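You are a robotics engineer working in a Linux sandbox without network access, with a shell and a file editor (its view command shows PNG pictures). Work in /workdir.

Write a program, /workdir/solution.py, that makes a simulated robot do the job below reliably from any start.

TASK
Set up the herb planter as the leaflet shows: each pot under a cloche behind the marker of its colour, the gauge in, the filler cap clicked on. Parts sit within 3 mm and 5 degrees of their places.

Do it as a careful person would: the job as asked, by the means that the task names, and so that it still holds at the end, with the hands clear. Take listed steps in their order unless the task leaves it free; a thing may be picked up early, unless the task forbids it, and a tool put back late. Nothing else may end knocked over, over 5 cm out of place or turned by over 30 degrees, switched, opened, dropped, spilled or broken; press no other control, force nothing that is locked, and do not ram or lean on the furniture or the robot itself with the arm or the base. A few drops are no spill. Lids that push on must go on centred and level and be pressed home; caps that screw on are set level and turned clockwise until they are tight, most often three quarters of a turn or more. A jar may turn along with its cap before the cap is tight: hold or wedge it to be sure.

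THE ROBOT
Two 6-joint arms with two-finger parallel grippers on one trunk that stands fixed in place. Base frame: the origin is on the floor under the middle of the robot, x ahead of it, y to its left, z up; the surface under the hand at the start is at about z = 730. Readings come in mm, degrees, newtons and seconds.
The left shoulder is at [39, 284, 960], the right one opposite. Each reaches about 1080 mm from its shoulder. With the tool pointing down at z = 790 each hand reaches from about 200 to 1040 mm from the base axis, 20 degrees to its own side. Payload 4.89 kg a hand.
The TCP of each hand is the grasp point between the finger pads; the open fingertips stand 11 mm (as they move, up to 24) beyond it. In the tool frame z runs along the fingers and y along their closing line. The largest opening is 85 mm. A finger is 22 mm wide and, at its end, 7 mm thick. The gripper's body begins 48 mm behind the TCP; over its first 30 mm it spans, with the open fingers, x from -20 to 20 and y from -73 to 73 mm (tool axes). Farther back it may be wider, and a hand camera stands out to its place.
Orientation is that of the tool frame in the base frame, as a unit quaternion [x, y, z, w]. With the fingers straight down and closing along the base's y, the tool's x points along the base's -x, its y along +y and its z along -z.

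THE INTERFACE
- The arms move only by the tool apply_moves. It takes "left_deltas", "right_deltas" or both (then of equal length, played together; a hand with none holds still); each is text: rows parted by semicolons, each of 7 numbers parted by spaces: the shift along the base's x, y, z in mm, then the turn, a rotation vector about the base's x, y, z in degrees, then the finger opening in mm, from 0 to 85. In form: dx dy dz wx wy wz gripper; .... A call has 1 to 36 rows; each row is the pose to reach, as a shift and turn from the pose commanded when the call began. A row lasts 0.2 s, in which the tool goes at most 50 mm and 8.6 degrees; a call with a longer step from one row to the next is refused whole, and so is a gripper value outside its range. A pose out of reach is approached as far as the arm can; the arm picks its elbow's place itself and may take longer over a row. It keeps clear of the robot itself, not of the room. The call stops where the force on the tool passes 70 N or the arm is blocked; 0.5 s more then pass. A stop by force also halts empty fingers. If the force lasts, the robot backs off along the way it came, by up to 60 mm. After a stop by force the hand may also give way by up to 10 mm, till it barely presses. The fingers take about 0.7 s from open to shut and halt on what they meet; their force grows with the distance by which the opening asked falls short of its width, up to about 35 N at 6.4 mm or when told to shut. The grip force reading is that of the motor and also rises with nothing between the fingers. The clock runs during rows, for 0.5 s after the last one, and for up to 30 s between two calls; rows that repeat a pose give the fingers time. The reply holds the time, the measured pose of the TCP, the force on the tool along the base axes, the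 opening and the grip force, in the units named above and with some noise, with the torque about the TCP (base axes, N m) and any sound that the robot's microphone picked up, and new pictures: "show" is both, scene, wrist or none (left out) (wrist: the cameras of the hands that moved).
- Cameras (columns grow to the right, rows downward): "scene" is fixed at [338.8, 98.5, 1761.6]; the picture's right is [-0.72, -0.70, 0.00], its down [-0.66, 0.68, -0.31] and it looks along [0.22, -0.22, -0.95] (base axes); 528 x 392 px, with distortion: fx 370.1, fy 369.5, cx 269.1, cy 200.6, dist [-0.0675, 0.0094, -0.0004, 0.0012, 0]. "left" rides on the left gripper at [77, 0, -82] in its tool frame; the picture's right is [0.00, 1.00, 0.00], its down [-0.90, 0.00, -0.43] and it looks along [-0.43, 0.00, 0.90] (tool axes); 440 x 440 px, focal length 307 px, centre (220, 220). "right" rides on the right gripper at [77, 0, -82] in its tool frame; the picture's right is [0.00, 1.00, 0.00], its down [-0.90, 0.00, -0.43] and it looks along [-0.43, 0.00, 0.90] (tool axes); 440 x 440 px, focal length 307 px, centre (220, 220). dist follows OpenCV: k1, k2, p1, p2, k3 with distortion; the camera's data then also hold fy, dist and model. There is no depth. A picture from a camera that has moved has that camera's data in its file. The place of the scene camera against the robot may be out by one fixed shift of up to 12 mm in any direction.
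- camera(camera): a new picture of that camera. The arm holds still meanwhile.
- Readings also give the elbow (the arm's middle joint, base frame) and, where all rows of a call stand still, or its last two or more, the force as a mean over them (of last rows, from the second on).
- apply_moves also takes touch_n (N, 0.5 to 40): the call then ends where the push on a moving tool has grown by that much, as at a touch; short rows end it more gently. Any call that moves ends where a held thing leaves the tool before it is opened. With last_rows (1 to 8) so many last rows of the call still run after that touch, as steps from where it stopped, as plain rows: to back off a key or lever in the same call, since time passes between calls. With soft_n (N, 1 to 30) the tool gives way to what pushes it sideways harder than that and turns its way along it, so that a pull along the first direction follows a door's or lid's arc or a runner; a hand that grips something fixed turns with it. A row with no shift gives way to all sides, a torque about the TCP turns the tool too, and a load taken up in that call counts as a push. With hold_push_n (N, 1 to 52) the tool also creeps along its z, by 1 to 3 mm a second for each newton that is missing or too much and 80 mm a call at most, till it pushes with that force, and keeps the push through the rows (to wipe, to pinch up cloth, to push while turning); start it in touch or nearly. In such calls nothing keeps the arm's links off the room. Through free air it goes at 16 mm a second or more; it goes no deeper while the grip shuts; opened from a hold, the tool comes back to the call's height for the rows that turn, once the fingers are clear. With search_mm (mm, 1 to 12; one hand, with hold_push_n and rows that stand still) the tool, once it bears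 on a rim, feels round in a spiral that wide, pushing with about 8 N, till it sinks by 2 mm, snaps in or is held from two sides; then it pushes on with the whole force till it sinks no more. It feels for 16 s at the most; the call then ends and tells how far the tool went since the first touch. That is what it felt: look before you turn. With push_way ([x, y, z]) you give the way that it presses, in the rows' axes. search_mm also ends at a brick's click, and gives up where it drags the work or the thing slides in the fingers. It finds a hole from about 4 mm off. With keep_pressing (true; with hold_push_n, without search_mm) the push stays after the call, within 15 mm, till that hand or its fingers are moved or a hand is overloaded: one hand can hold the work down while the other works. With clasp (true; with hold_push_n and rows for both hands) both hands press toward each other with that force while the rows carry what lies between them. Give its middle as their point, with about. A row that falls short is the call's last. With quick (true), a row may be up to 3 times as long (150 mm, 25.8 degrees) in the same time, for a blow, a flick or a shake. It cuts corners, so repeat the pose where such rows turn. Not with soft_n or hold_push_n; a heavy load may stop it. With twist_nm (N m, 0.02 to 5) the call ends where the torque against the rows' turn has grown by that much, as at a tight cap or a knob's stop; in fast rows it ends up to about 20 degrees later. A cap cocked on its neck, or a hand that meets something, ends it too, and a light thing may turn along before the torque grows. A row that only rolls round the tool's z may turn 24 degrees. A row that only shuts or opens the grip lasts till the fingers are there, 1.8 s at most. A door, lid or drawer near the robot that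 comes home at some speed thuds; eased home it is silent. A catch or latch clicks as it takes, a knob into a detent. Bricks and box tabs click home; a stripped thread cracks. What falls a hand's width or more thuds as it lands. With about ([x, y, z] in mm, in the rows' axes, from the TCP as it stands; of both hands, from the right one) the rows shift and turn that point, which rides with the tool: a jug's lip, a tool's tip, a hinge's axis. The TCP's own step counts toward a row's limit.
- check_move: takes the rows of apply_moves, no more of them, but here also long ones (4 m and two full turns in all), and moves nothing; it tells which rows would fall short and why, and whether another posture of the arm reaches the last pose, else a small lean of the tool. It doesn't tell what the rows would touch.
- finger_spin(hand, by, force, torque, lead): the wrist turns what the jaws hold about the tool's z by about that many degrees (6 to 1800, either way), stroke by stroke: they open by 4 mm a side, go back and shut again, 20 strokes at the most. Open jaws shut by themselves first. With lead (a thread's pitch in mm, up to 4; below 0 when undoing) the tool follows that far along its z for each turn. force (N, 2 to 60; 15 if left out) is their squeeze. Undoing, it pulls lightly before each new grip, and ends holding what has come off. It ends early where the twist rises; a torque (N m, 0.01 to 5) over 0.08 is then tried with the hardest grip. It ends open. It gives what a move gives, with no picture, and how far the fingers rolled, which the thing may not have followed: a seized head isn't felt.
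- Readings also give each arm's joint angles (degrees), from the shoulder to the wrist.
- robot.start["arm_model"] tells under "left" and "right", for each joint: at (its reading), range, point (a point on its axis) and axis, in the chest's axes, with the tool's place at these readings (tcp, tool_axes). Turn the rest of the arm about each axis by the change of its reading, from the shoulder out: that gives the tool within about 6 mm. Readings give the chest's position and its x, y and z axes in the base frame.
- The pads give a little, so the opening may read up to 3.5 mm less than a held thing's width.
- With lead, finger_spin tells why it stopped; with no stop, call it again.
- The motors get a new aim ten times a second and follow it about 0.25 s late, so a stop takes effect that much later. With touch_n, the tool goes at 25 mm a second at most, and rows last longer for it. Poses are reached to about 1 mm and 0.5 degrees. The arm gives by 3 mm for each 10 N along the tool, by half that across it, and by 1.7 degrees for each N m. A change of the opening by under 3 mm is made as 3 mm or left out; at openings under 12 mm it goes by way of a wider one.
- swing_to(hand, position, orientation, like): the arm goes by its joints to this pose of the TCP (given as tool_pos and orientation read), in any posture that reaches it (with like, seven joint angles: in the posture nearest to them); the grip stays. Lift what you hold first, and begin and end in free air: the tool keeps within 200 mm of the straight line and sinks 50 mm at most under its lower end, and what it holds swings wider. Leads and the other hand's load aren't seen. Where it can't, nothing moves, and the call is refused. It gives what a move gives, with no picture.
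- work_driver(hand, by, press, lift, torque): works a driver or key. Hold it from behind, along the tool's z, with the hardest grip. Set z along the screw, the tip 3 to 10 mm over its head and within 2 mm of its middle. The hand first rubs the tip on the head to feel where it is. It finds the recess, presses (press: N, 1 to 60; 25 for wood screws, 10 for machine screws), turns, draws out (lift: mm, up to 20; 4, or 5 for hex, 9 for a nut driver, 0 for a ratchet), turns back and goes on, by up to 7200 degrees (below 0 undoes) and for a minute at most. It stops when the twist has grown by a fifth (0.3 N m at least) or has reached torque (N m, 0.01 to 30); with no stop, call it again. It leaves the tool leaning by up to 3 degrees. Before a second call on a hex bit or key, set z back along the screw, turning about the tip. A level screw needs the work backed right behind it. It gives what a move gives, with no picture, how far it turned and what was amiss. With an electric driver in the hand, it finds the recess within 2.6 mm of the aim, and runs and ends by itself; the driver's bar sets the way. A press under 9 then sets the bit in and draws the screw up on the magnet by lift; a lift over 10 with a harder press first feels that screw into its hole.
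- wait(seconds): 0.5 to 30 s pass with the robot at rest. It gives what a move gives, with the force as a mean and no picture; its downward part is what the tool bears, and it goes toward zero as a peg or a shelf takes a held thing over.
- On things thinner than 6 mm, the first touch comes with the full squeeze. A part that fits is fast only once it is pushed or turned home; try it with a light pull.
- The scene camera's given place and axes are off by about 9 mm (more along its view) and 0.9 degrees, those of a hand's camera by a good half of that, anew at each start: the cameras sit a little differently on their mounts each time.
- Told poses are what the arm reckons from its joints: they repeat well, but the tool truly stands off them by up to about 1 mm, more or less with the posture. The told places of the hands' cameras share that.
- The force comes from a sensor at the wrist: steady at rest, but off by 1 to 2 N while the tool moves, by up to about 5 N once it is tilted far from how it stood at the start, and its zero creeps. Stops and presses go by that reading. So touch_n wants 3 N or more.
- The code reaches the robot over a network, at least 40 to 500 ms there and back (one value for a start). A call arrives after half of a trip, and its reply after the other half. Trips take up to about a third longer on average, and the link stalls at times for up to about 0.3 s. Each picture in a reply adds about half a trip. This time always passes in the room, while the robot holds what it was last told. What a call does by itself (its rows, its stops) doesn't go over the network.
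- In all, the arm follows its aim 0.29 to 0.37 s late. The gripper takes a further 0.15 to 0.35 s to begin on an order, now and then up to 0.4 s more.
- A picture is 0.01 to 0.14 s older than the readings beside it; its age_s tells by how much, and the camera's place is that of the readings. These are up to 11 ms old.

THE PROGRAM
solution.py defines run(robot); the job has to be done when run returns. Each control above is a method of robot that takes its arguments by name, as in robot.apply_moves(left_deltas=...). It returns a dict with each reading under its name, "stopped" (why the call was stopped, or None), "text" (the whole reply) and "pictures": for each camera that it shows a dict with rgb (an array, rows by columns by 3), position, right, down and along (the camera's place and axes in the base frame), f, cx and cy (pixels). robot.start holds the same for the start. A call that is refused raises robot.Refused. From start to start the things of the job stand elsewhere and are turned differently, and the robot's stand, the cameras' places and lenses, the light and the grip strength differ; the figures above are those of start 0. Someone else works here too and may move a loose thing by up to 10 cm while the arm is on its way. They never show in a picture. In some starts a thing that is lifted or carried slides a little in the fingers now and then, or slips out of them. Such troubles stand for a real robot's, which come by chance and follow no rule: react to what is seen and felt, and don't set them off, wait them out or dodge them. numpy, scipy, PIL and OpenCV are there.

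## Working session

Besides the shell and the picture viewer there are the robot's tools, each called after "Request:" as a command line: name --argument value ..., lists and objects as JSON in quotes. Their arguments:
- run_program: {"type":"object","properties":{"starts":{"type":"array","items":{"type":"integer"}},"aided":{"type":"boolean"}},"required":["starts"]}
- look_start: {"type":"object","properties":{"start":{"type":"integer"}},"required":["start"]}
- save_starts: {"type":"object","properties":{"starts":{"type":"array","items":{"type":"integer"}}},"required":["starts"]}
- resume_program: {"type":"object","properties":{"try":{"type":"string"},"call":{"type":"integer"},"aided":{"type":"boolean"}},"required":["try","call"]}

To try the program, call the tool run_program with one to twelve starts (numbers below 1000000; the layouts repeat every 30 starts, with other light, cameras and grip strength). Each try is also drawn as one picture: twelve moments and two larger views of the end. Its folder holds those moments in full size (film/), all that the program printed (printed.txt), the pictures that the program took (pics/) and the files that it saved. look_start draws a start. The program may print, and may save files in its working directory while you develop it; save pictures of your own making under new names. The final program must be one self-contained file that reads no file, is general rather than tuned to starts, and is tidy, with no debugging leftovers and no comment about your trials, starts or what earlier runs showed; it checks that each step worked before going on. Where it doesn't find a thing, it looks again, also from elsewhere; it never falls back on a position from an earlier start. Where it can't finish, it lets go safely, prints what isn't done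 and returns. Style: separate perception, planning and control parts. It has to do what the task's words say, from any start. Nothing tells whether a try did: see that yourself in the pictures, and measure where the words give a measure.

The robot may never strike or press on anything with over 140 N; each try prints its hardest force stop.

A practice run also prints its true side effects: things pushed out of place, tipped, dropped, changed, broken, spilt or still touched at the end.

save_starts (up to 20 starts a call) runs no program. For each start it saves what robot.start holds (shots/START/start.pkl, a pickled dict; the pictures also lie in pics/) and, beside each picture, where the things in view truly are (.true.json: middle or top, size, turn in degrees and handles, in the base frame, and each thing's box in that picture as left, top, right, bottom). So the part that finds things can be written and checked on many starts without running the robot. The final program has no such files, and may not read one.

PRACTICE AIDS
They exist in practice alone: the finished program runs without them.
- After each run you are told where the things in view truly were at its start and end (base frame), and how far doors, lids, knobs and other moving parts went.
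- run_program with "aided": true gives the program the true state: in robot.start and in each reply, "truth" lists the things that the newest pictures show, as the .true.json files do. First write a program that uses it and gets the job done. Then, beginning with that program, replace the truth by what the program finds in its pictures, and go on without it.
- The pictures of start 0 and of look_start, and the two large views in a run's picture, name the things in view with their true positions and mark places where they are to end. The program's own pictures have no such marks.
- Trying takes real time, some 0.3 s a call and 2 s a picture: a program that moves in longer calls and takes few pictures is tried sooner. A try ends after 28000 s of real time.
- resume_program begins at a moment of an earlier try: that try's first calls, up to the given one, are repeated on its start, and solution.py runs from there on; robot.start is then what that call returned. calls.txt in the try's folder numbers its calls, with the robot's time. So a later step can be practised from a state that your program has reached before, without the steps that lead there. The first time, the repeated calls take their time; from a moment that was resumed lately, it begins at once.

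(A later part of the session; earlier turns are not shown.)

```bash
cd /workdir && wc -l dev/src/*.py && cat dev/src/00_head.py dev/src/10_model.py
```

```text
  144 dev/src/00_head.py
  150 dev/src/10_model.py
  231 dev/src/20_view.py
  271 dev/src/25_fit.py
  281 dev/src/30_scene.py
   56 dev/src/40_kin.py
  168 dev/src/50_plan.py
  162 dev/src/60_arm.py
   92 dev/src/65_lookout.py
  212 dev/src/68_handling.py
  150 dev/src/70_job.py
 1917 total
"""Sets up the herb planter in the order of its leaflet.

The trough is drawn to a free place that both arms reach. The deck, the filler
cap, the pots, the markers, the gauge and the cloches then go on one by one.
Each part is measured with a hand camera where it stands, again in the fingers
and once more at its place. Lengths are in mm, angles in degrees, forces in N;
a pose is a 4 x 4 matrix.
"""
import itertools
from dataclasses import dataclass, field, replace
from functools import cached_property

import cv2
import numpy as np
from scipy.ndimage import binary_fill_holes, gaussian_filter1d
from scipy.optimize import least_squares
from scipy.spatial import ConvexHull
from scipy.spatial.transform import Rotation


# =============================================================================
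# Geometry
# =============================================================================

UP = np.array([0.0, 0.0, 1.0])
inv = np.linalg.inv
norm = np.linalg.norm


def shift(x=0.0, y=0.0, z=0.0):
    pose = np.eye(4)
    pose[:3, 3] = x, y, z
    return pose


def turn(x=0.0, y=0.0, z=0.0):
    """The pose of a rotation vector."""
    pose = np.eye(4)
    pose[:3, :3] = cv2.Rodrigues(np.radians([x, y, z], dtype=float))[0]
    return pose


def nudge(six):
    """The pose of a shift followed by a rotation vector."""
    pose = turn(*six[3:])
    pose[:3, 3] = six[:3]
    return pose


def rotvec(pose):
    return Rotation.from_matrix(pose[:3, :3]).as_rotvec(degrees=True)


def apply(pose, points):
    return np.asarray(points, float) @ pose[:3, :3].T + pose[:3, 3]


def origin(pose):
    return pose[:3, 3].copy()


def at_height(pose, z):
    return shift(z=z - pose[2, 3]) @ pose


def distance(pose, other):
    return norm(origin(pose) - origin(other))


def yaw_of(pose):
    return np.degrees(np.arctan2(pose[1, 0], pose[0, 0]))


def tilt_of(pose):
    return np.degrees(np.arccos(np.clip(pose[2, 2], -1, 1)))


def wrap(angle, period=360.0):
    return (angle + period / 2) % period - period / 2


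def unit(vectors):
    return vectors / np.maximum(norm(vectors, axis=-1, keepdims=True), 1e-9)


def ring(radius, z=0.0, centre=(0.0, 0.0), count=48):
    angle = np.arange(count) * 2 * np.pi / count
    return np.c_[centre[0] + radius * np.cos(angle), centre[1] + radius * np.sin(angle), np.full(count, z)]


def mirrored(half, z=0.0):
    """A level polygon that is symmetric about the x axis, from its corners on one side."""
    outline = np.vstack([half, np.multiply(half[::-1], [1, -1])])
    return np.c_[outline, np.full(len(outline), z)]


def rectangle(x, y, z=0.0):
    """A level rectangle, from its two ranges."""
    return np.array([(x[0], y[0], z), (x[1], y[0], z), (x[1], y[1], z), (x[0], y[1], z)], float)


def rounded_rectangle(half_x, half_y, radius, z=0.0):
    angle = np.radians(np.linspace(0, 90, 7))
    arc = np.c_[half_x - radius + radius * np.cos(angle), half_y - radius + radius * np.sin(angle)]
    outline = np.vstack([arc, arc[::-1] * [-1, 1], -arc, arc[::-1] * [1, -1]])
    return np.c_[outline, np.full(len(outline), z)]


def resample(polygon, spacing):
    """Evenly spaced points on a closed polygon, and its direction at each."""
    closed = np.vstack([polygon, polygon[:1]])
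    steps = np.diff(closed, axis=0)
    lengths = norm(steps, axis=1)
    ends = np.cumsum(lengths)
    count = max(8, int(ends[-1] / spacing))
    along = (np.arange(count) + 0.5) * ends[-1] / count
    side = np.searchsorted(ends, along)
    share = 1 - (ends[side] - along) / lengths[side]
    return closed[side] + share[:, None] * steps[side], unit(steps[side])


class Solid:
    """The convex solid that some outlines span."""

    def __init__(self, *outlines):
        self.corners = np.vstack(outlines)
        self.faces = np.unique(ConvexHull(self.corners).equations.round(3), axis=0)

    def hides(self, eye, points, margin):
        """Which points lie behind the solid, or within `margin` of being so."""
        rate = (points - eye) @ self.faces[:, :3].T
        crossing = (margin - self.faces[:, 3] - self.faces[:, :3] @ eye) / np.where(rate == 0, 1e-9, rate)
        enter = np.where(rate < 0, crossing, 0.0).max(1)
        leave = np.where(rate >= 0, crossing, 1.0).min(1)
        return enter < np.minimum(leave, 1.0)


def lathe(*profile, centre=(0.0, 0.0)):
    """A round solid, from pairs of radius and height."""
    return Solid(*(ring(radius, z, centre) for radius, z in profile))


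def box(x, y, z):
    return Solid(rectangle(x, y, z[0]), rectangle(x, y, z[1]))
# =============================================================================
# The kit and the hand, by their dimensions
# =============================================================================

TABLE_Z = 730.0
BOARD_Z = TABLE_Z + 10.0
HERB_COLOURS = ("red", "yellow", "blue")

# A part's frame lies in the middle of its foot. The deck's lies in the middle
# of its top face, with the filler neck toward +x and the rail toward -y.
HALF_LENGTH, HALF_WIDTH, CORNER = 145.0, 55.0, 22.0
TROUGH_HEIGHT, TROUGH_WALL = 58.0, 6.0
DECK_PLATE, DECK_LIP = 4.0, 7.0
HOLE_X, HOLE_Y, HOLE_RADIUS = (-92.0, -16.0, 60.0), 10.0, 25.5
NECK, NECK_TOP, CAP_TOP = (117.0, 22.0), 12.0, 16.6
SOCKET, SOCKET_TOP = (117.0, -20.0), 8.0
RAIL_X, RAIL_Y, RAIL_TOP = (-118.0, 86.0), -42.0, 16.0


def planter_outline(z):
    return rounded_rectangle(HALF_LENGTH, HALF_WIDTH, CORNER, z)


def rail_outline(z):
    return rectangle(RAIL_X, (RAIL_Y - 6.0, RAIL_Y + 6.0), z)


def on_its_side(middle, slope=0.0):
    """The frame of a part that lies along x, with this point of its axis at the origin."""
    return turn(y=90 - slope) @ turn(z=90) @ shift(z=-middle)


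@dataclass(eq=False)
class Posture:
    """A way in which a part rests, described in a level frame."""
    section: list       # outlines of the level cut by which it is sought from above
    symmetry: float     # the turn after which it looks the same; 0 for any turn
    grip: tuple         # where the fingertips go; they close along y
    width: float        # what then lies between them
    rest: float = 0.0   # the level frame's height over the ground
    frame: np.ndarray = field(default_factory=shift)    # the part's own frame


@dataclass(eq=False)
class Kind:
    """A sort of part: how it looks, what room it takes and how it is handled."""
    pieces: list        # solids in the part's own colour; the first still shows when the part is in
    bulk: list          # outlines that a hand has to keep clear of
    entry: float        # its height over its seat when it starts to go in
    upright: Posture
    fallen: tuple = ()  # the postures in which it may lie after a fall
    holder: tuple = ()  # outlines of the rack or stand in which it waits
    black: tuple = ()   # its black solids
    marks: tuple = ()   # level edges within its outline, each with the cue that is bright above it
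    large: bool = False

    @property
    def solids(self):
        return [*self.pieces, *self.black]


TROUGH = Kind(
    pieces=[Solid(planter_outline(0), planter_outline(TROUGH_HEIGHT))],
    bulk=[planter_outline(TROUGH_HEIGHT), planter_outline(TROUGH_HEIGHT / 2)], entry=0, large=True,
    upright=Posture([planter_outline(TROUGH_HEIGHT)], 180, (0, TROUGH_WALL / 2 - HALF_WIDTH, 32), TROUGH_WALL))
DECK = Kind(
    pieces=[Solid(planter_outline(-DECK_PLATE), planter_outline(0))],
    bulk=[planter_outline(0), rail_outline(RAIL_TOP), ring(11.2, NECK_TOP, NECK), ring(9.5, SOCKET_TOP, SOCKET)],
    entry=DECK_LIP, large=True,
    upright=Posture([planter_outline(0), *(ring(HOLE_RADIUS, 0, (x, HOLE_Y)) for x in HOLE_X)],
                    360, (0, RAIL_Y, 2.5), 12, rest=DECK_PLATE + DECK_LIP))
CAP = Kind(
    pieces=[lathe((14.8, 0), (14.8, 15.7), (14.0, CAP_TOP))],
    bulk=[ring(15, CAP_TOP), ring(15, 6)], entry=NECK_TOP,
    upright=Posture([ring(14, 14)], 0, (0, 0, 3), 30))
POT = Kind(
    pieces=[lathe((28.2, 41.7), (28.2, 54.2), (27.5, 55.8), (26, 56.4)), lathe((19.4, 0), (25, 42))],
    marks=((ring(25.9, 55.6), "dark"),),
    bulk=[ring(12, 56), ring(28, 56), ring(28, 42), ring(22, 20)], entry=42,
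    upright=Posture([ring(28.5, 53), ring(24, 53)], 0, (0, 0, 44.5), 56))
MARKER = Kind(
    pieces=[box((-17, 17), (-1.5, 1.5), (15, 37)),
            Solid(*(rectangle((-x, x), (-1.5, 1.5), z) for x, z in ((3.5, 0), (6, 2.5), (6, 15))))],
    bulk=[rectangle((-17, 17), (-1.5, 1.5), z) for z in (37, 20)], entry=15,
    holder=(rectangle((-26, 26), (-6, 6), 14),),
    upright=Posture([rectangle((-16, 16), (-2.5, 2.5), 27)], 180, (0, 0, 18), 3, rest=1),
    fallen=(Posture([mirrored([(15, 17), (-7, 17), (-7, 6), (-22, 6)], 1.5)], 360, (4, 0, -1.5), 34,
                    rest=1.5, frame=on_its_side(22)),))
GAUGE = Kind(
    pieces=[lathe((7.3, 59), (7.3, 84), (6.3, 86), (4.5, 87))],
    black=(lathe((9, 55.5), (9, 59)), lathe((3.6, 0), (4.65, 1.5), (4.65, 55.5))),
    marks=tuple((ring(7.3, z), "white") for z in (59.0, 64.6, 72.8, 81.1)),
    bulk=[ring(7.5, 87), ring(7.5, 73), ring(9, 59), ring(5, 40), ring(5, 20), ring(5, 2)], entry=55.5,
    holder=(ring(13, 30), ring(13, 10)),
    upright=Posture([ring(7.5, 80)], 0, (0, 0, 63), 14.5))
CLOCHE = Kind(
    pieces=[lathe((9, 66), (9, 75), (8.2, 76))],
    bulk=[ring(9, 76), ring(14, 64), ring(24, 56), ring(32.5, 42), ring(32.5, 20), ring(32.5, 5)], entry=14,
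    upright=Posture([ring(8.5, 73)], 0, (0, 0, 66), 18))


@dataclass(eq=False)
class Thing:
    """One of the parts, with what is known of it."""
    name: str
    kind: Kind
    colour: str
    place: np.ndarray = None        # its seat, in the frame of the part that takes it
    pose: np.ndarray = None         # where it rests; None while it is lost or in a hand
    posture: Posture = None
    last_seen: np.ndarray = None    # the point near which a lost thing is sought first
    handled: bool = False           # whether a hand has had it, so that it may have fallen
    done: bool = False              # whether it sits in its seat

    @property
    def fallen(self):
        return self.posture in self.kind.fallen

    @property
    def level_frame(self):
        return self.pose @ inv(self.posture.frame)

    def points(self, outlines):
        return apply(self.pose, np.vstack([resample(outline, 4.0)[0] for outline in outlines]))


DOWN = np.diag([-1.0, 1.0, -1.0, 1.0])
MOUNT = shift(77.0, 0.0, -81.6) @ turn(y=-25.48) @ turn(z=90.0)
FULL_OPENING, PAD_HALF = 85.0, 11.0


def tip_reach(gap):
    """How far the fingertips stand beyond the TCP at this opening."""
    link = 57.15
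    return -32.9 + link * np.sqrt(1 - ((gap / 2 - 5.5) / link) ** 2)


def finger_boxes(gap):
    """Boxes in the tool frame that hold the fingers, each as its lowest and highest corner."""
    tip, half = tip_reach(gap), gap / 2
    one_side = [((-11, half, tip - 8), (11, half + 7, tip)),
                ((-11, half, tip - 38), (11, half + 13, tip - 8)),
                ((-19.5, half + 1, tip - 56), (19.5, half + 34, tip - 35)),
                ((-19.5, min(half, 6), -95), (19.5, min(half + 46, 73), tip - 56))]
    other_side = [((low[0], -high[1], low[2]), (high[0], -low[1], high[2])) for low, high in one_side]
    return np.array(one_side + other_side, float)


BODY_BOXES = np.array([((-20, -42, -80), (20, 42, -48)), ((-38, -38, -200), (38, 38, -72)),
                       ((-58, -22, -115), (-35, 22, -72)), ((68, -17, -112), (106, 17, -73))], float)
```

```bash
cd /workdir && cat dev/src/20_view.py dev/src/25_fit.py
```

```text
# =============================================================================
# Perception: pictures
# =============================================================================

TABLE_RGB = np.array([130.0, 158.0, 122.0])

# Ranges of hue, saturation and brightness in a picture that is balanced on the table's green.
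COLOUR_RANGES = {"red": [((-15, 19), (0.48, 1), (0.2, 9))],
                 "yellow": [((38, 66), (0.5, 1), (0.35, 9))],
                 "blue": [((198, 240), (0.42, 1), (0.2, 9))],
                 "teal": [((160, 194), (0.33, 1), (0.3, 9))],
                 "green": [((113, 148), (0.33, 1), (0.15, 9))],
                 "white": [((-60, 300), (0, 0.18), (0.66, 9))],
                 "beige": [((30, 80), (0, 0.36), (0.5, 9)), ((-60, 300), (0, 0.08), (0.7, 9))],
                 "grey": [((140, 260), (0, 0.28), (0.15, 0.7)), ((-60, 300), (0, 0.07), (0.15, 0.62))],
                 "table": [((85, 135), (0.13, 0.36), (0.25, 9))]}

# Weights of red, green and blue under which a thing of this colour is brighter than its background.
COLOUR_CUES = {"red": (1.0, -2.0, 0.6), "yellow": (0.0, 1.0, -0.8), "blue": (-1.0, 0.0, 1.0),
               "teal": (-1.0, 0.0, 1.0), "green": (-0.7, 1.0, -0.6), "white": (0.5, 0.0, 0.5),
               "dark": (-0.33, -0.33, -0.33)}


class Camera:
    """What is known of a hand camera. Its views share it, so they all gain from a better calibration."""

    def __init__(self, position):
        self.mount = shift(*(position - origin(MOUNT))) @ MOUNT     # as told, in the tool frame
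        self.offset = np.zeros(6)                                   # what that is off by
        self.gain = np.ones(3)
        self.calibrated = False

    def balance(self, views):
        """Takes out the camera's colour cast, so that the table gets its usual green."""
        pixels = np.vstack([view.raw[::3, ::3].reshape(-1, 3) for view in views]).astype(float)
        green = pixels[(pixels[:, 1] > 1.04 * pixels[:, [0, 2]].max(1)) & (pixels[:, 1] > 60)]
        if len(green) > 0.05 * len(pixels):
            self.gain = TABLE_RGB / np.median(green, axis=0)


class View:
    """A picture of a hand camera, with its geometry."""

    def __init__(self, picture, camera, gap):
        self.raw = np.asarray(picture["rgb"])[..., :3]
        self.camera, self.gap = camera, gap
        self.load = None    # the solids of what the hand holds, and their pose
        axes = np.array([picture["right"], picture["down"], picture["along"]], float).T
        self.told = shift(*picture["position"])
        self.told[:3, :3] = Rotation.from_matrix(axes).as_matrix()
        self.tool = self.told @ inv(camera.mount)
        focal, column, row = picture["f"], picture["cx"] - 0.5, picture["cy"] - 0.5
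        self.lens = np.array([[focal, 0, column], [0, focal, row], [0, 0, 1]])

    @property
    def eye(self):
        return apply(self.told, self.camera.offset[:3])

    def projection(self, offset=None):
        return self.lens @ inv(self.told @ nudge(self.camera.offset if offset is None else offset))[:3]

    def project(self, points, offset=None):
        projection = self.projection(offset)
        scaled = points @ projection[:, :3].T + projection[:, 3]
        return scaled[..., :2] / np.maximum(scaled[..., 2:], 1.0)

    def on_plane(self, pixel, z):
        """The point at height z that shows at this pixel."""
        ray = np.linalg.solve(self.projection()[:, :3], np.r_[pixel, 1.0])
        return self.eye + ray * (z - self.eye[2]) / ray[2]

    def inside(self, pixels, margin=3.0):
        size = np.array(self.raw.shape[1::-1])
        return ((pixels > margin) & (pixels < size - 1 - margin)).all(-1)

    def behind_fingers(self, points, margin=0.6):
        to_tool = inv(self.tool)
        eye = apply(to_tool, self.eye)
        rays = apply(to_tool, points) - eye
        rays = np.where(abs(rays) < 1e-9, 1e-9, rays)[:, None]
        boxes = finger_boxes(self.gap)
        low, high = (boxes[:, 0] - margin - eye) / rays, (boxes[:, 1] + margin - eye) / rays
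        enter, leave = np.minimum(low, high).max(2), np.maximum(low, high).min(2)
        return ((enter < leave) & (enter < 1) & (leave > 0)).any(1)

    def shows(self, points):
        return self.inside(self.project(points)) & ~self.behind_fingers(points)

    def silhouette(self, solids, margin):
        """The pixels that convex solids cover, each given by its corners in the base frame."""
        mask = np.zeros(self.raw.shape[:2], np.uint8)
        for corners in solids:
            pixels = np.clip(self.project(corners), -5000, 5000).round().astype(np.int32)
            cv2.fillConvexPoly(mask, cv2.convexHull(pixels), 1)
        return cv2.dilate(mask, np.ones((2 * margin + 1,) * 2, np.uint8)) > 0

    @cached_property
    def unhidden(self):
        boxes = [np.array(list(itertools.product(*corners.T))) for corners in finger_boxes(self.gap)]
        return ~self.silhouette([apply(self.tool, corners) for corners in boxes], 3)

    @property
    def rgb(self):
        gain = self.camera.gain
        return np.minimum(self.raw * gain, 255 * gain.min()).astype(np.float32)

    @property
    def hsv(self):
        """Hue (-60 to 300), saturation and brightness, as three images."""
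        hue, saturation, brightness = cv2.split(cv2.cvtColor(self.rgb / 255, cv2.COLOR_RGB2HSV))
        return np.where(hue > 300, hue - 360, hue), saturation, brightness

    def mask(self, colour):
        """The pixels of this colour."""
        hsv = self.hsv
        return self.unhidden & np.any(
            [np.all([(low <= image) & (image <= high) for image, (low, high) in zip(hsv, ranges)], axis=0)
             for ranges in COLOUR_RANGES[colour]], axis=0)

    def cue(self, name):
        """An image in which things of this colour are bright; "rgb" is the picture itself."""
        picture = self.raw.astype(np.float32)
        return picture if name == "rgb" else picture @ (self.camera.gain * COLOUR_CUES[name]).astype(np.float32)


class Chart:
    """A square grid on a level plane, onto which pictures are mapped as if seen from straight above."""

    def __init__(self, centre, reach, cell):
        self.cell = cell
        self.corner = np.array(centre[:2], float) - reach
        self.size = 2 * int(reach / cell) + 1

    def cells(self, points):
        return (points[..., :2] - self.corner) / self.cell

    def point(self, column, row):
        return self.corner + self.cell * np.stack([column, row], axis=-1)

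    def draw(self, view, image, z):
        plane = np.array([[self.cell, 0, self.corner[0]], [0, self.cell, self.corner[1]], [0, 0, z], [0, 0, 1]])
        return cv2.warpPerspective(image.astype(np.float32), view.projection() @ plane, (self.size, self.size),
                                   flags=cv2.INTER_LINEAR | cv2.WARP_INVERSE_MAP)

    def share(self, views, masks, z):
        """For each cell, the share of the views of it in which it lies on their mask."""
        seen = sum(self.draw(view, view.unhidden, z) for view in views)
        return sum(self.draw(view, mask, z) for view, mask in zip(views, masks)) / np.maximum(seen, 0.5)

    def largest_patch(self, cells):
        """The convex outline of the largest broad patch of these cells, or None."""
        broad = cv2.morphologyEx(cells.astype(np.uint8), cv2.MORPH_OPEN, np.ones((7, 7), np.uint8))
        contours = cv2.findContours(broad, cv2.RETR_EXTERNAL, cv2.CHAIN_APPROX_SIMPLE)[0]
        return self.point(*cv2.convexHull(max(contours, key=cv2.contourArea))[:, 0].T) if contours else None


def depth_within(outline, point):
    """How far a point lies inside an outline, seen from above; below 0 outside it."""
    return cv2.pointPolygonTest(outline[:, :2].astype(np.float32), (float(point[0]), float(point[1])), True)


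def section_kernel(section, yaw, cell):
    """A filter that gives 1 where a section is filled and its surroundings are empty."""
    fine = 4
    half = int((norm(section[0][:, :2], axis=1).max() + 16) / cell)
    side = (2 * half + 1) * fine
    core = np.zeros((side, side), np.uint8)
    outlines = [apply(turn(z=yaw), outline)[:, :2] * fine / cell + (side - 1) / 2 for outline in section]
    cv2.fillPoly(core, [outline.round().astype(np.int32) for outline in outlines], 1)
    away = cv2.distanceTransform(1 - core, cv2.DIST_L2, 3) * cell / fine
    halo = (away > 4) & (away < 14)
    kernel = core / core.sum() - halo / halo.sum()
    return kernel.reshape(2 * half + 1, fine, 2 * half + 1, fine).sum((1, 3)).astype(np.float32)


def seek(thing, posture, views, centre, reach, ground):
    """Yields likely level frames of a thing that rests near the centre, each with a score, the best first."""
    large = thing.kind.large
    chart = Chart(centre, reach + 160 * large, 4.0 if large else 2.0)
    masks = [view.mask(thing.colour) for view in views]
    filled = chart.share(views, masks, ground + posture.rest + posture.section[0][0, 2])
    score, yaws = np.zeros_like(filled), np.zeros_like(filled)
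    for yaw in np.arange(0, posture.symmetry or 1, 4.0 if large else 10.0) - posture.symmetry / 2:
        kernel = section_kernel(posture.section, yaw, chart.cell)
        response = cv2.filter2D(filled, -1, kernel, borderType=cv2.BORDER_CONSTANT)
        yaws[response > score] = yaw
        score = np.maximum(score, response)
    while score.max() > 0.2:
        row, column = np.unravel_index(score.argmax(), score.shape)
        yield shift(*chart.point(column, row), ground + posture.rest) @ turn(z=yaws[row, column]), score.max()
        cv2.circle(score, (int(column), int(row)), int(30 / chart.cell), 0, -1)


def leaflet_panel(view):
    """The pixels of the leaflet's view from above: a dark panel on white paper that holds the teal cap."""
    _, saturation, brightness = view.hsv
    paper = (brightness > 0.62) & (saturation < 0.25)
    ink = cv2.morphologyEx((~paper).astype(np.uint8), cv2.MORPH_OPEN, np.ones((7, 7), np.uint8))
    ink &= view.unhidden
    teal = view.mask("teal")
    for contour in sorted(cv2.findContours(ink, cv2.RETR_LIST, cv2.CHAIN_APPROX_NONE)[0], key=cv2.contourArea)[::-1]:
        panel = cv2.fillConvexPoly(np.zeros_like(ink), cv2.convexHull(contour), 1)
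        border = cv2.dilate(panel, np.ones((7, 7), np.uint8)) > cv2.dilate(panel, np.ones((3, 3), np.uint8))
        if (panel.sum() > 600 and view.inside(contour[:, 0]).all() and (teal & (panel > 0)).sum() > 5
                and (paper & view.unhidden)[border].mean() > 0.75 and np.median(brightness[panel > 0]) < 0.45):
            return panel > 0
    return None


def read_leaflet(view):
    """The colours of the herbs from the deck's far end to its filler end, if the view shows them."""
    panel = leaflet_panel(view)
    if panel is None:
        return None
    pixels = np.argwhere(panel)
    length = np.linalg.svd(pixels - pixels.mean(0), full_matrices=False)[2][0]
    along = (pixels @ length - (pixels @ length).min()) / np.ptp(pixels @ length)
    if np.median(along[view.mask("teal")[panel]]) < 0.5:
        along = 1 - along
    deck_x = (2 * along - 1) * HALF_LENGTH
    hue, saturation, brightness = (image[panel] for image in view.hsv)
    chroma = np.maximum(saturation * brightness - 0.08, 0)
    amounts = {}
    for colour in HERB_COLOURS:
        low, high = COLOUR_RANGES[colour][0][0]
        weight = chroma * ((low - 5 < hue) & (hue < high - 5))
        amounts[colour] = np.array([weight[abs(deck_x - x) < 30].sum() for x in HOLE_X])
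    if any(amount.max() < max(0.3, 0.65 * amount.sum()) for amount in amounts.values()):
        return None
    order = sorted(HERB_COLOURS, key=lambda colour: amounts[colour].argmax())
    return order if [amounts[colour].argmax() for colour in order] == [0, 1, 2] else None
# =============================================================================
# Perception: fitting shapes to the edges in pictures
# =============================================================================

@dataclass
class Edges:
    """Points on the edges of a shape, with the edges' directions and outward sides."""
    points: np.ndarray
    along: np.ndarray
    outward: np.ndarray
    cue: str = "rgb"

    def where(self, keep):
        return Edges(self.points[keep], self.along[keep], self.outward[keep], self.cue)

    def moved(self, pose):
        return Edges(apply(pose, self.points), self.along @ pose[:3, :3].T, self.outward @ pose[:3, :3].T, self.cue)

    def facing(self, eye):
        """How squarely the wall under each point faces the eye."""
        return (unit(eye - self.points) * self.outward).sum(1)

    def unhidden(self, eye, solids, pose=np.eye(4), beyond=1.0):
        """The points that solids at this pose leave in sight; with `beyond`, those that have none behind either."""
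        eye, probes = apply(inv(pose), eye), apply(inv(pose), self.points + 1.4 * self.outward)
        probes = eye + beyond * (probes - eye)
        keep = np.ones(len(probes), bool)
        for solid in solids:
            keep &= ~solid.hides(eye, probes, 0.5)
        return self.where(keep)


def level_edges(polygon, spacing, cue="rgb"):
    """The edges of a level polygon whose corners run anticlockwise."""
    points, along = resample(polygon, spacing)
    return Edges(points, along, np.cross(along, UP), cue)


def line_edges(start, end, count, outward, cue="rgb"):
    start, end = np.array(start, float), np.array(end, float)
    points = start + (np.arange(count)[:, None] + 0.5) / count * (end - start)
    return Edges(points, np.tile(unit(end - start), (count, 1)), np.tile(np.array(outward, float), (count, 1)), cue)


def outline_edges(solid, eye, cue, spacing=1.5):
    """The outline of a solid as it shows from the eye."""
    sight = unit(solid.corners.mean(0) - eye)
    rays = solid.corners - eye
    flat = 1000 * rays @ np.linalg.svd(sight[None])[2][1:].T / (rays @ sight)[:, None]
    hull = solid.corners[cv2.convexHull(flat.astype(np.float32), returnPoints=False).ravel()]
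    points, along = resample(hull, spacing)
    outward = unit(np.cross(along, points - eye))
    outward *= np.sign(((points - hull.mean(0)) * outward).sum(1))[:, None]
    return Edges(points, along, outward, cue)


def part_edges(thing, eye):
    """The edges of a small part that show from the eye."""
    kind = thing.kind
    sunk = thing.done or (kind.holder and not thing.fallen)
    pieces = kind.pieces[:1] if sunk else kind.pieces
    result = [outline_edges(solid, eye, thing.colour).unhidden(eye, pieces, beyond=2.0).unhidden(eye, kind.black)
              for solid in pieces]
    if thing.fallen:
        return result + [outline_edges(solid, eye, "dark").unhidden(eye, kind.solids, beyond=2.0)
                         for solid in kind.black]
    for outline, cue in kind.marks:
        edges = level_edges(outline, 1.5, cue)
        result.append(edges.where(edges.facing(eye) > 0.1))
    return result


def trough_edges(eye):
    rim = level_edges(planter_outline(TROUGH_HEIGHT), 4.0, "white")
    return [rim.where(rim.facing(eye) < 0.0)]


def deck_edges(eye, seated):
    outline = level_edges(planter_outline(0), 6.0)
    x, y = outline.points[:, 0], outline.points[:, 1]
    behind_rail = (y < -50) & (x > RAIL_X[0] - 25) & (x < RAIL_X[1] + 25) & (eye[1] > RAIL_Y + 0.25 * eye[2])
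    rail = level_edges(rail_outline(RAIL_TOP), 8.0)
    result = [outline.where((outline.facing(eye) < 0.05) & ~behind_rail), rail.where(rail.facing(eye) > 0.15),
              level_edges(ring(7.65, NECK_TOP, NECK), 2.5, "dark"),
              level_edges(ring(5.2, SOCKET_TOP, SOCKET), 2.0, "dark")]
    if seated:
        seam = level_edges(planter_outline(-DECK_PLATE), 6.0, "dark")
        result.append(seam.where(seam.facing(eye) > 0.15))
    for hole_x in HOLE_X:
        hole = level_edges(ring(HOLE_RADIUS, 0.0, (hole_x, HOLE_Y)), 4.0)
        result.append(hole.where(hole.facing(eye) > -0.05))
        for side in (-1, 1):
            slot_x, slot_y = hole_x + 6.2 * side, RAIL_Y + 1.7 * side
            result += [line_edges((hole_x - 4.5, slot_y, RAIL_TOP), (hole_x + 4.5, slot_y, RAIL_TOP),
                                  5, (0, side, 0), "dark"),
                       line_edges((slot_x, RAIL_Y - 0.8, RAIL_TOP), (slot_x, RAIL_Y + 0.8, RAIL_TOP),
                                  3, (side, 0, 0), "dark")]
    return result


def finger_edges(gap):
    """The edges of the pads of the open fingers, in the tool frame."""
    tip = tip_reach(gap)
    result = []
    for side in (-1, 1):
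        y = side * gap / 2
        result += [line_edges((-10.7, y, tip - 33), (-10.7, y, tip - 9), 16, (-1, 0, 0), "dark"),
                   line_edges((-5, y, tip), (5, y, tip), 10, (0, 0, 1), "dark"),
                   line_edges((11.2, y + side * 1.4, tip - 34), (11.2, y + side * 1.4, tip - 9), 10,
                              (0, side, 0), "dark"),
                   line_edges((11.2, y + side * 1.5, tip - 3.3), (11.2, y + side * 5.5, tip - 3.3), 6, (0, 0, 1))]
    return result


def edge_pixels(view, edges, pose):
    """Where edges show in a view, with their directions and their outward normals there."""
    pixels, ahead, outside = (view.project(apply(pose, edges.points + 0.1 * way))
                              for way in (0, edges.along, edges.outward))
    along = unit(ahead - pixels)
    normals = along[:, ::-1] * [-1, 1]
    return pixels, along, normals * np.where((normals * (outside - pixels)).sum(1) < 0, -1, 1)[:, None]


def sample(image, pixels):
    pixels = pixels.astype(np.float32)
    return cv2.remap(image, pixels[..., 0], pixels[..., 1], cv2.INTER_CUBIC, borderMode=cv2.BORDER_REPLICATE)


class Matches:
    """Where a picture shows the edges of a shape, each point sought within `reach` pixels across its edge."""
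    STEP = 0.25

    def __init__(self, view, groups, pose, reach):
        self.view, self.sought = view, 0
        found = [(np.zeros((0, 3)), np.zeros((0, 2)), np.zeros((0, 2)))]
        for cue in sorted({edges.cue for edges in groups}):
            points, along, outward = (np.vstack([getattr(edges, name) for edges in groups if edges.cue == cue])
                                      for name in ("points", "along", "outward"))
            if len(points):
                self.sought += len(points)
                found.append(self._seek(Edges(points, along, outward, cue), pose, reach))
        self.points, self.pixels, self.normals = (np.vstack(column) for column in zip(*found))

    def _seek(self, edges, pose, reach):
        pixels, along, normals = edge_pixels(self.view, edges, pose)
        offsets = np.arange(-reach - 1.5, reach + 1.51, self.STEP)
        image = self.view.cue(edges.cue)
        profile = np.mean([sample(image, (pixels + aside * along)[:, None] + offsets[:, None] * normals[:, None])
                           for aside in (-0.8, 0.0, 0.8)], axis=0)
        slope = gaussian_filter1d(profile, 2.4, axis=1, order=1, mode="nearest") / self.STEP
        slope = norm(slope, axis=2) / 1.5 if edges.cue == "rgb" else -slope
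        middle = slope[:, 1:-1]
        peaks = (middle >= slope[:, :-2]) & (middle > slope[:, 2:]) & (abs(offsets[1:-1]) <= reach)
        best = np.where(peaks, middle * np.exp(-0.5 * (offsets[1:-1] / reach) ** 2), 0).argmax(1)
        rows = np.arange(len(best))
        before, peak, after = (slope[rows, best + k] for k in range(3))
        place = offsets[best + 1] + self.STEP * 0.5 * (before - after) / np.minimum(before - 2 * peak + after, -1e-6)
        good = peaks[rows, best] & (peak > 4.0)
        return edges.points[good], (pixels + place[:, None] * normals)[good], normals[good]

    def errors(self, pose, offset=None):
        return ((self.view.project(apply(pose, self.points), offset) - self.pixels) * self.normals).sum(1)


def shown_edges(view, shape, pose):
    """`shape` gives the edges that show from a view's eye, both in the shape's frame."""
    groups = [edges.where(view.shows(apply(pose, edges.points))) for edges in shape(apply(inv(pose), view.eye))]
    if view.load is not None:
        solids, held = view.load
        groups = [edges.unhidden(apply(inv(pose), view.eye), solids, inv(pose) @ held) for edges in groups]
    return [edges for edges in groups if len(edges.points)]


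def match_shape(view, shape, pose, reach):
    return Matches(view, shown_edges(view, shape, pose), pose, reach)


@dataclass
class Fit:
    pose: np.ndarray
    share: float    # of the edge points in view, how many were found where the pose puts them
    count: int
    spread: float   # how far the shape could shift on the level without the pictures telling

    @property
    def shows(self):
        return self.share > 0.55 and self.count >= 15

    @property
    def good(self):
        return self.shows and self.spread < 2.0


def fit_shape(shape, views, guess, leeway, reach=8.0, pivot=np.eye(4)):
    """The pose near `guess` at which a shape's edges lie on those in the pictures.

    `leeway` tells how far the shape is expected to shift along the pivot's axes and to turn about them.
    """
    change, leeway = np.zeros(6), np.array(leeway, float)

    def pose(six):
        return guess @ pivot @ nudge(six) @ inv(pivot)

    def errors(six):
        return np.concatenate([match.errors(pose(six)) for match in matches])

    for span in [span for span in (14, 8, 5, 3, 2, 1.5) if span <= reach]:
        matches = [match_shape(view, shape, pose(change), span) for view in views]
        for _ in range(4):
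            error = errors(change)
            slopes = np.array([(errors(change + 0.01 * axis) - error) / 0.01 for axis in np.eye(6)]).T
            weight = 1 / (1 + (error / (0.3 * span)) ** 2)
            certainty = slopes.T @ (weight[:, None] * slopes) + np.diag(leeway ** -2)
            change = change - np.linalg.solve(certainty, slopes.T @ (weight * error) + change / leeway ** 2)
    count = int((abs(errors(change)) < 1.0).sum())
    spread = np.linalg.eigvalsh(certainty[:2, :2])[0] ** -0.5
    return Fit(pose(change), count / max(1, sum(match.sought for match in matches)), count, spread)


def seek_slide(shape, view, pose):
    """How far a shape has slid down its axis from this pose: where its crosswise edges show the most contrast."""
    slides = np.arange(-3.0, 20.0, 0.5)
    score = np.zeros(len(slides))
    for edges in shown_edges(view, shape, pose):
        normals = edge_pixels(view, edges, pose)[2]
        track = view.project(apply(pose, edges.points - slides[:, None, None] * UP))
        crosswise = (unit(track[-1] - track[0]) * normals).sum(1) ** 2
        inside, outside = (sample(view.cue(edges.cue), track + side * normals) for side in (-1.5, 1.5))
        contrast = norm(inside - outside, axis=2) if edges.cue == "rgb" else np.maximum(inside - outside, 0)
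        score += np.sqrt(contrast) @ crosswise
    return slides[(score * (1 - 0.01 * abs(slides))).argmax()]


def seek_fingers(view):
    """A first calibration of a hand camera, from where the open fingers show."""
    light = cv2.GaussianBlur(np.log(view.raw.mean(2) + 20), (0, 0), 1.5)
    groups = [edges for edges in finger_edges(view.gap) if edges.cue == "dark"]
    points = np.vstack([edges.points for edges in groups])
    outward = np.vstack([edges.outward for edges in groups])
    steps = np.arange(-14.0, 14.1, 1.0)
    trials = np.array(list(itertools.product(steps, steps, steps[::2])))
    moved = trials @ view.told[:3, :3].T

    def brightness(side):
        return sample(light, view.project(apply(view.tool, points + side * outward) - moved[:, None], np.zeros(6)))

    contrast = np.minimum(brightness(1.0) - brightness(-1.0), 0.5).sum(1)
    view.camera.offset = np.r_[trials[contrast.argmax()], 0, 0, 0]
    calibrate([view], reaches=(5, 3, 2, 1.5))


def calibrate(views, shape=None, pose=np.eye(4), reaches=(5, 3, 2, 1.5)):
    """Refines a camera's offset from views of its open fingers and, if given, of a shape at rest.

    Returns the share of the shape's edges that then fit.
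    """
    camera = views[0].camera
    leeway = np.array([10, 10, 10, 0.5, 0.5, 0.5, 10, 10, 3, 0.3, 0.3, 3])
    finger_weight = (0.6 if shape else 1.0) / np.sqrt(len(views))

    def errors(values):
        return np.concatenate([finger_weight * match.errors(match.view.tool, values[:6]) for match in fingers]
                              + [match.errors(pose @ nudge(values[6:]), values[:6]) for match in others]
                              + [0.3 * values / leeway])

    for reach in reaches:
        fingers = [Matches(view, finger_edges(view.gap), view.tool, reach) for view in views]
        others = [match_shape(view, shape, pose, reach) for view in views if shape]
        values = least_squares(errors, np.r_[camera.offset, np.zeros(6)], loss="cauchy", f_scale=0.25 * reach).x
        camera.offset, pose = values[:6], pose @ nudge(values[6:])
    return sum((abs(match.errors(pose)) < 1.0).sum() for match in others) / max(1, sum(m.sought for m in others))
```

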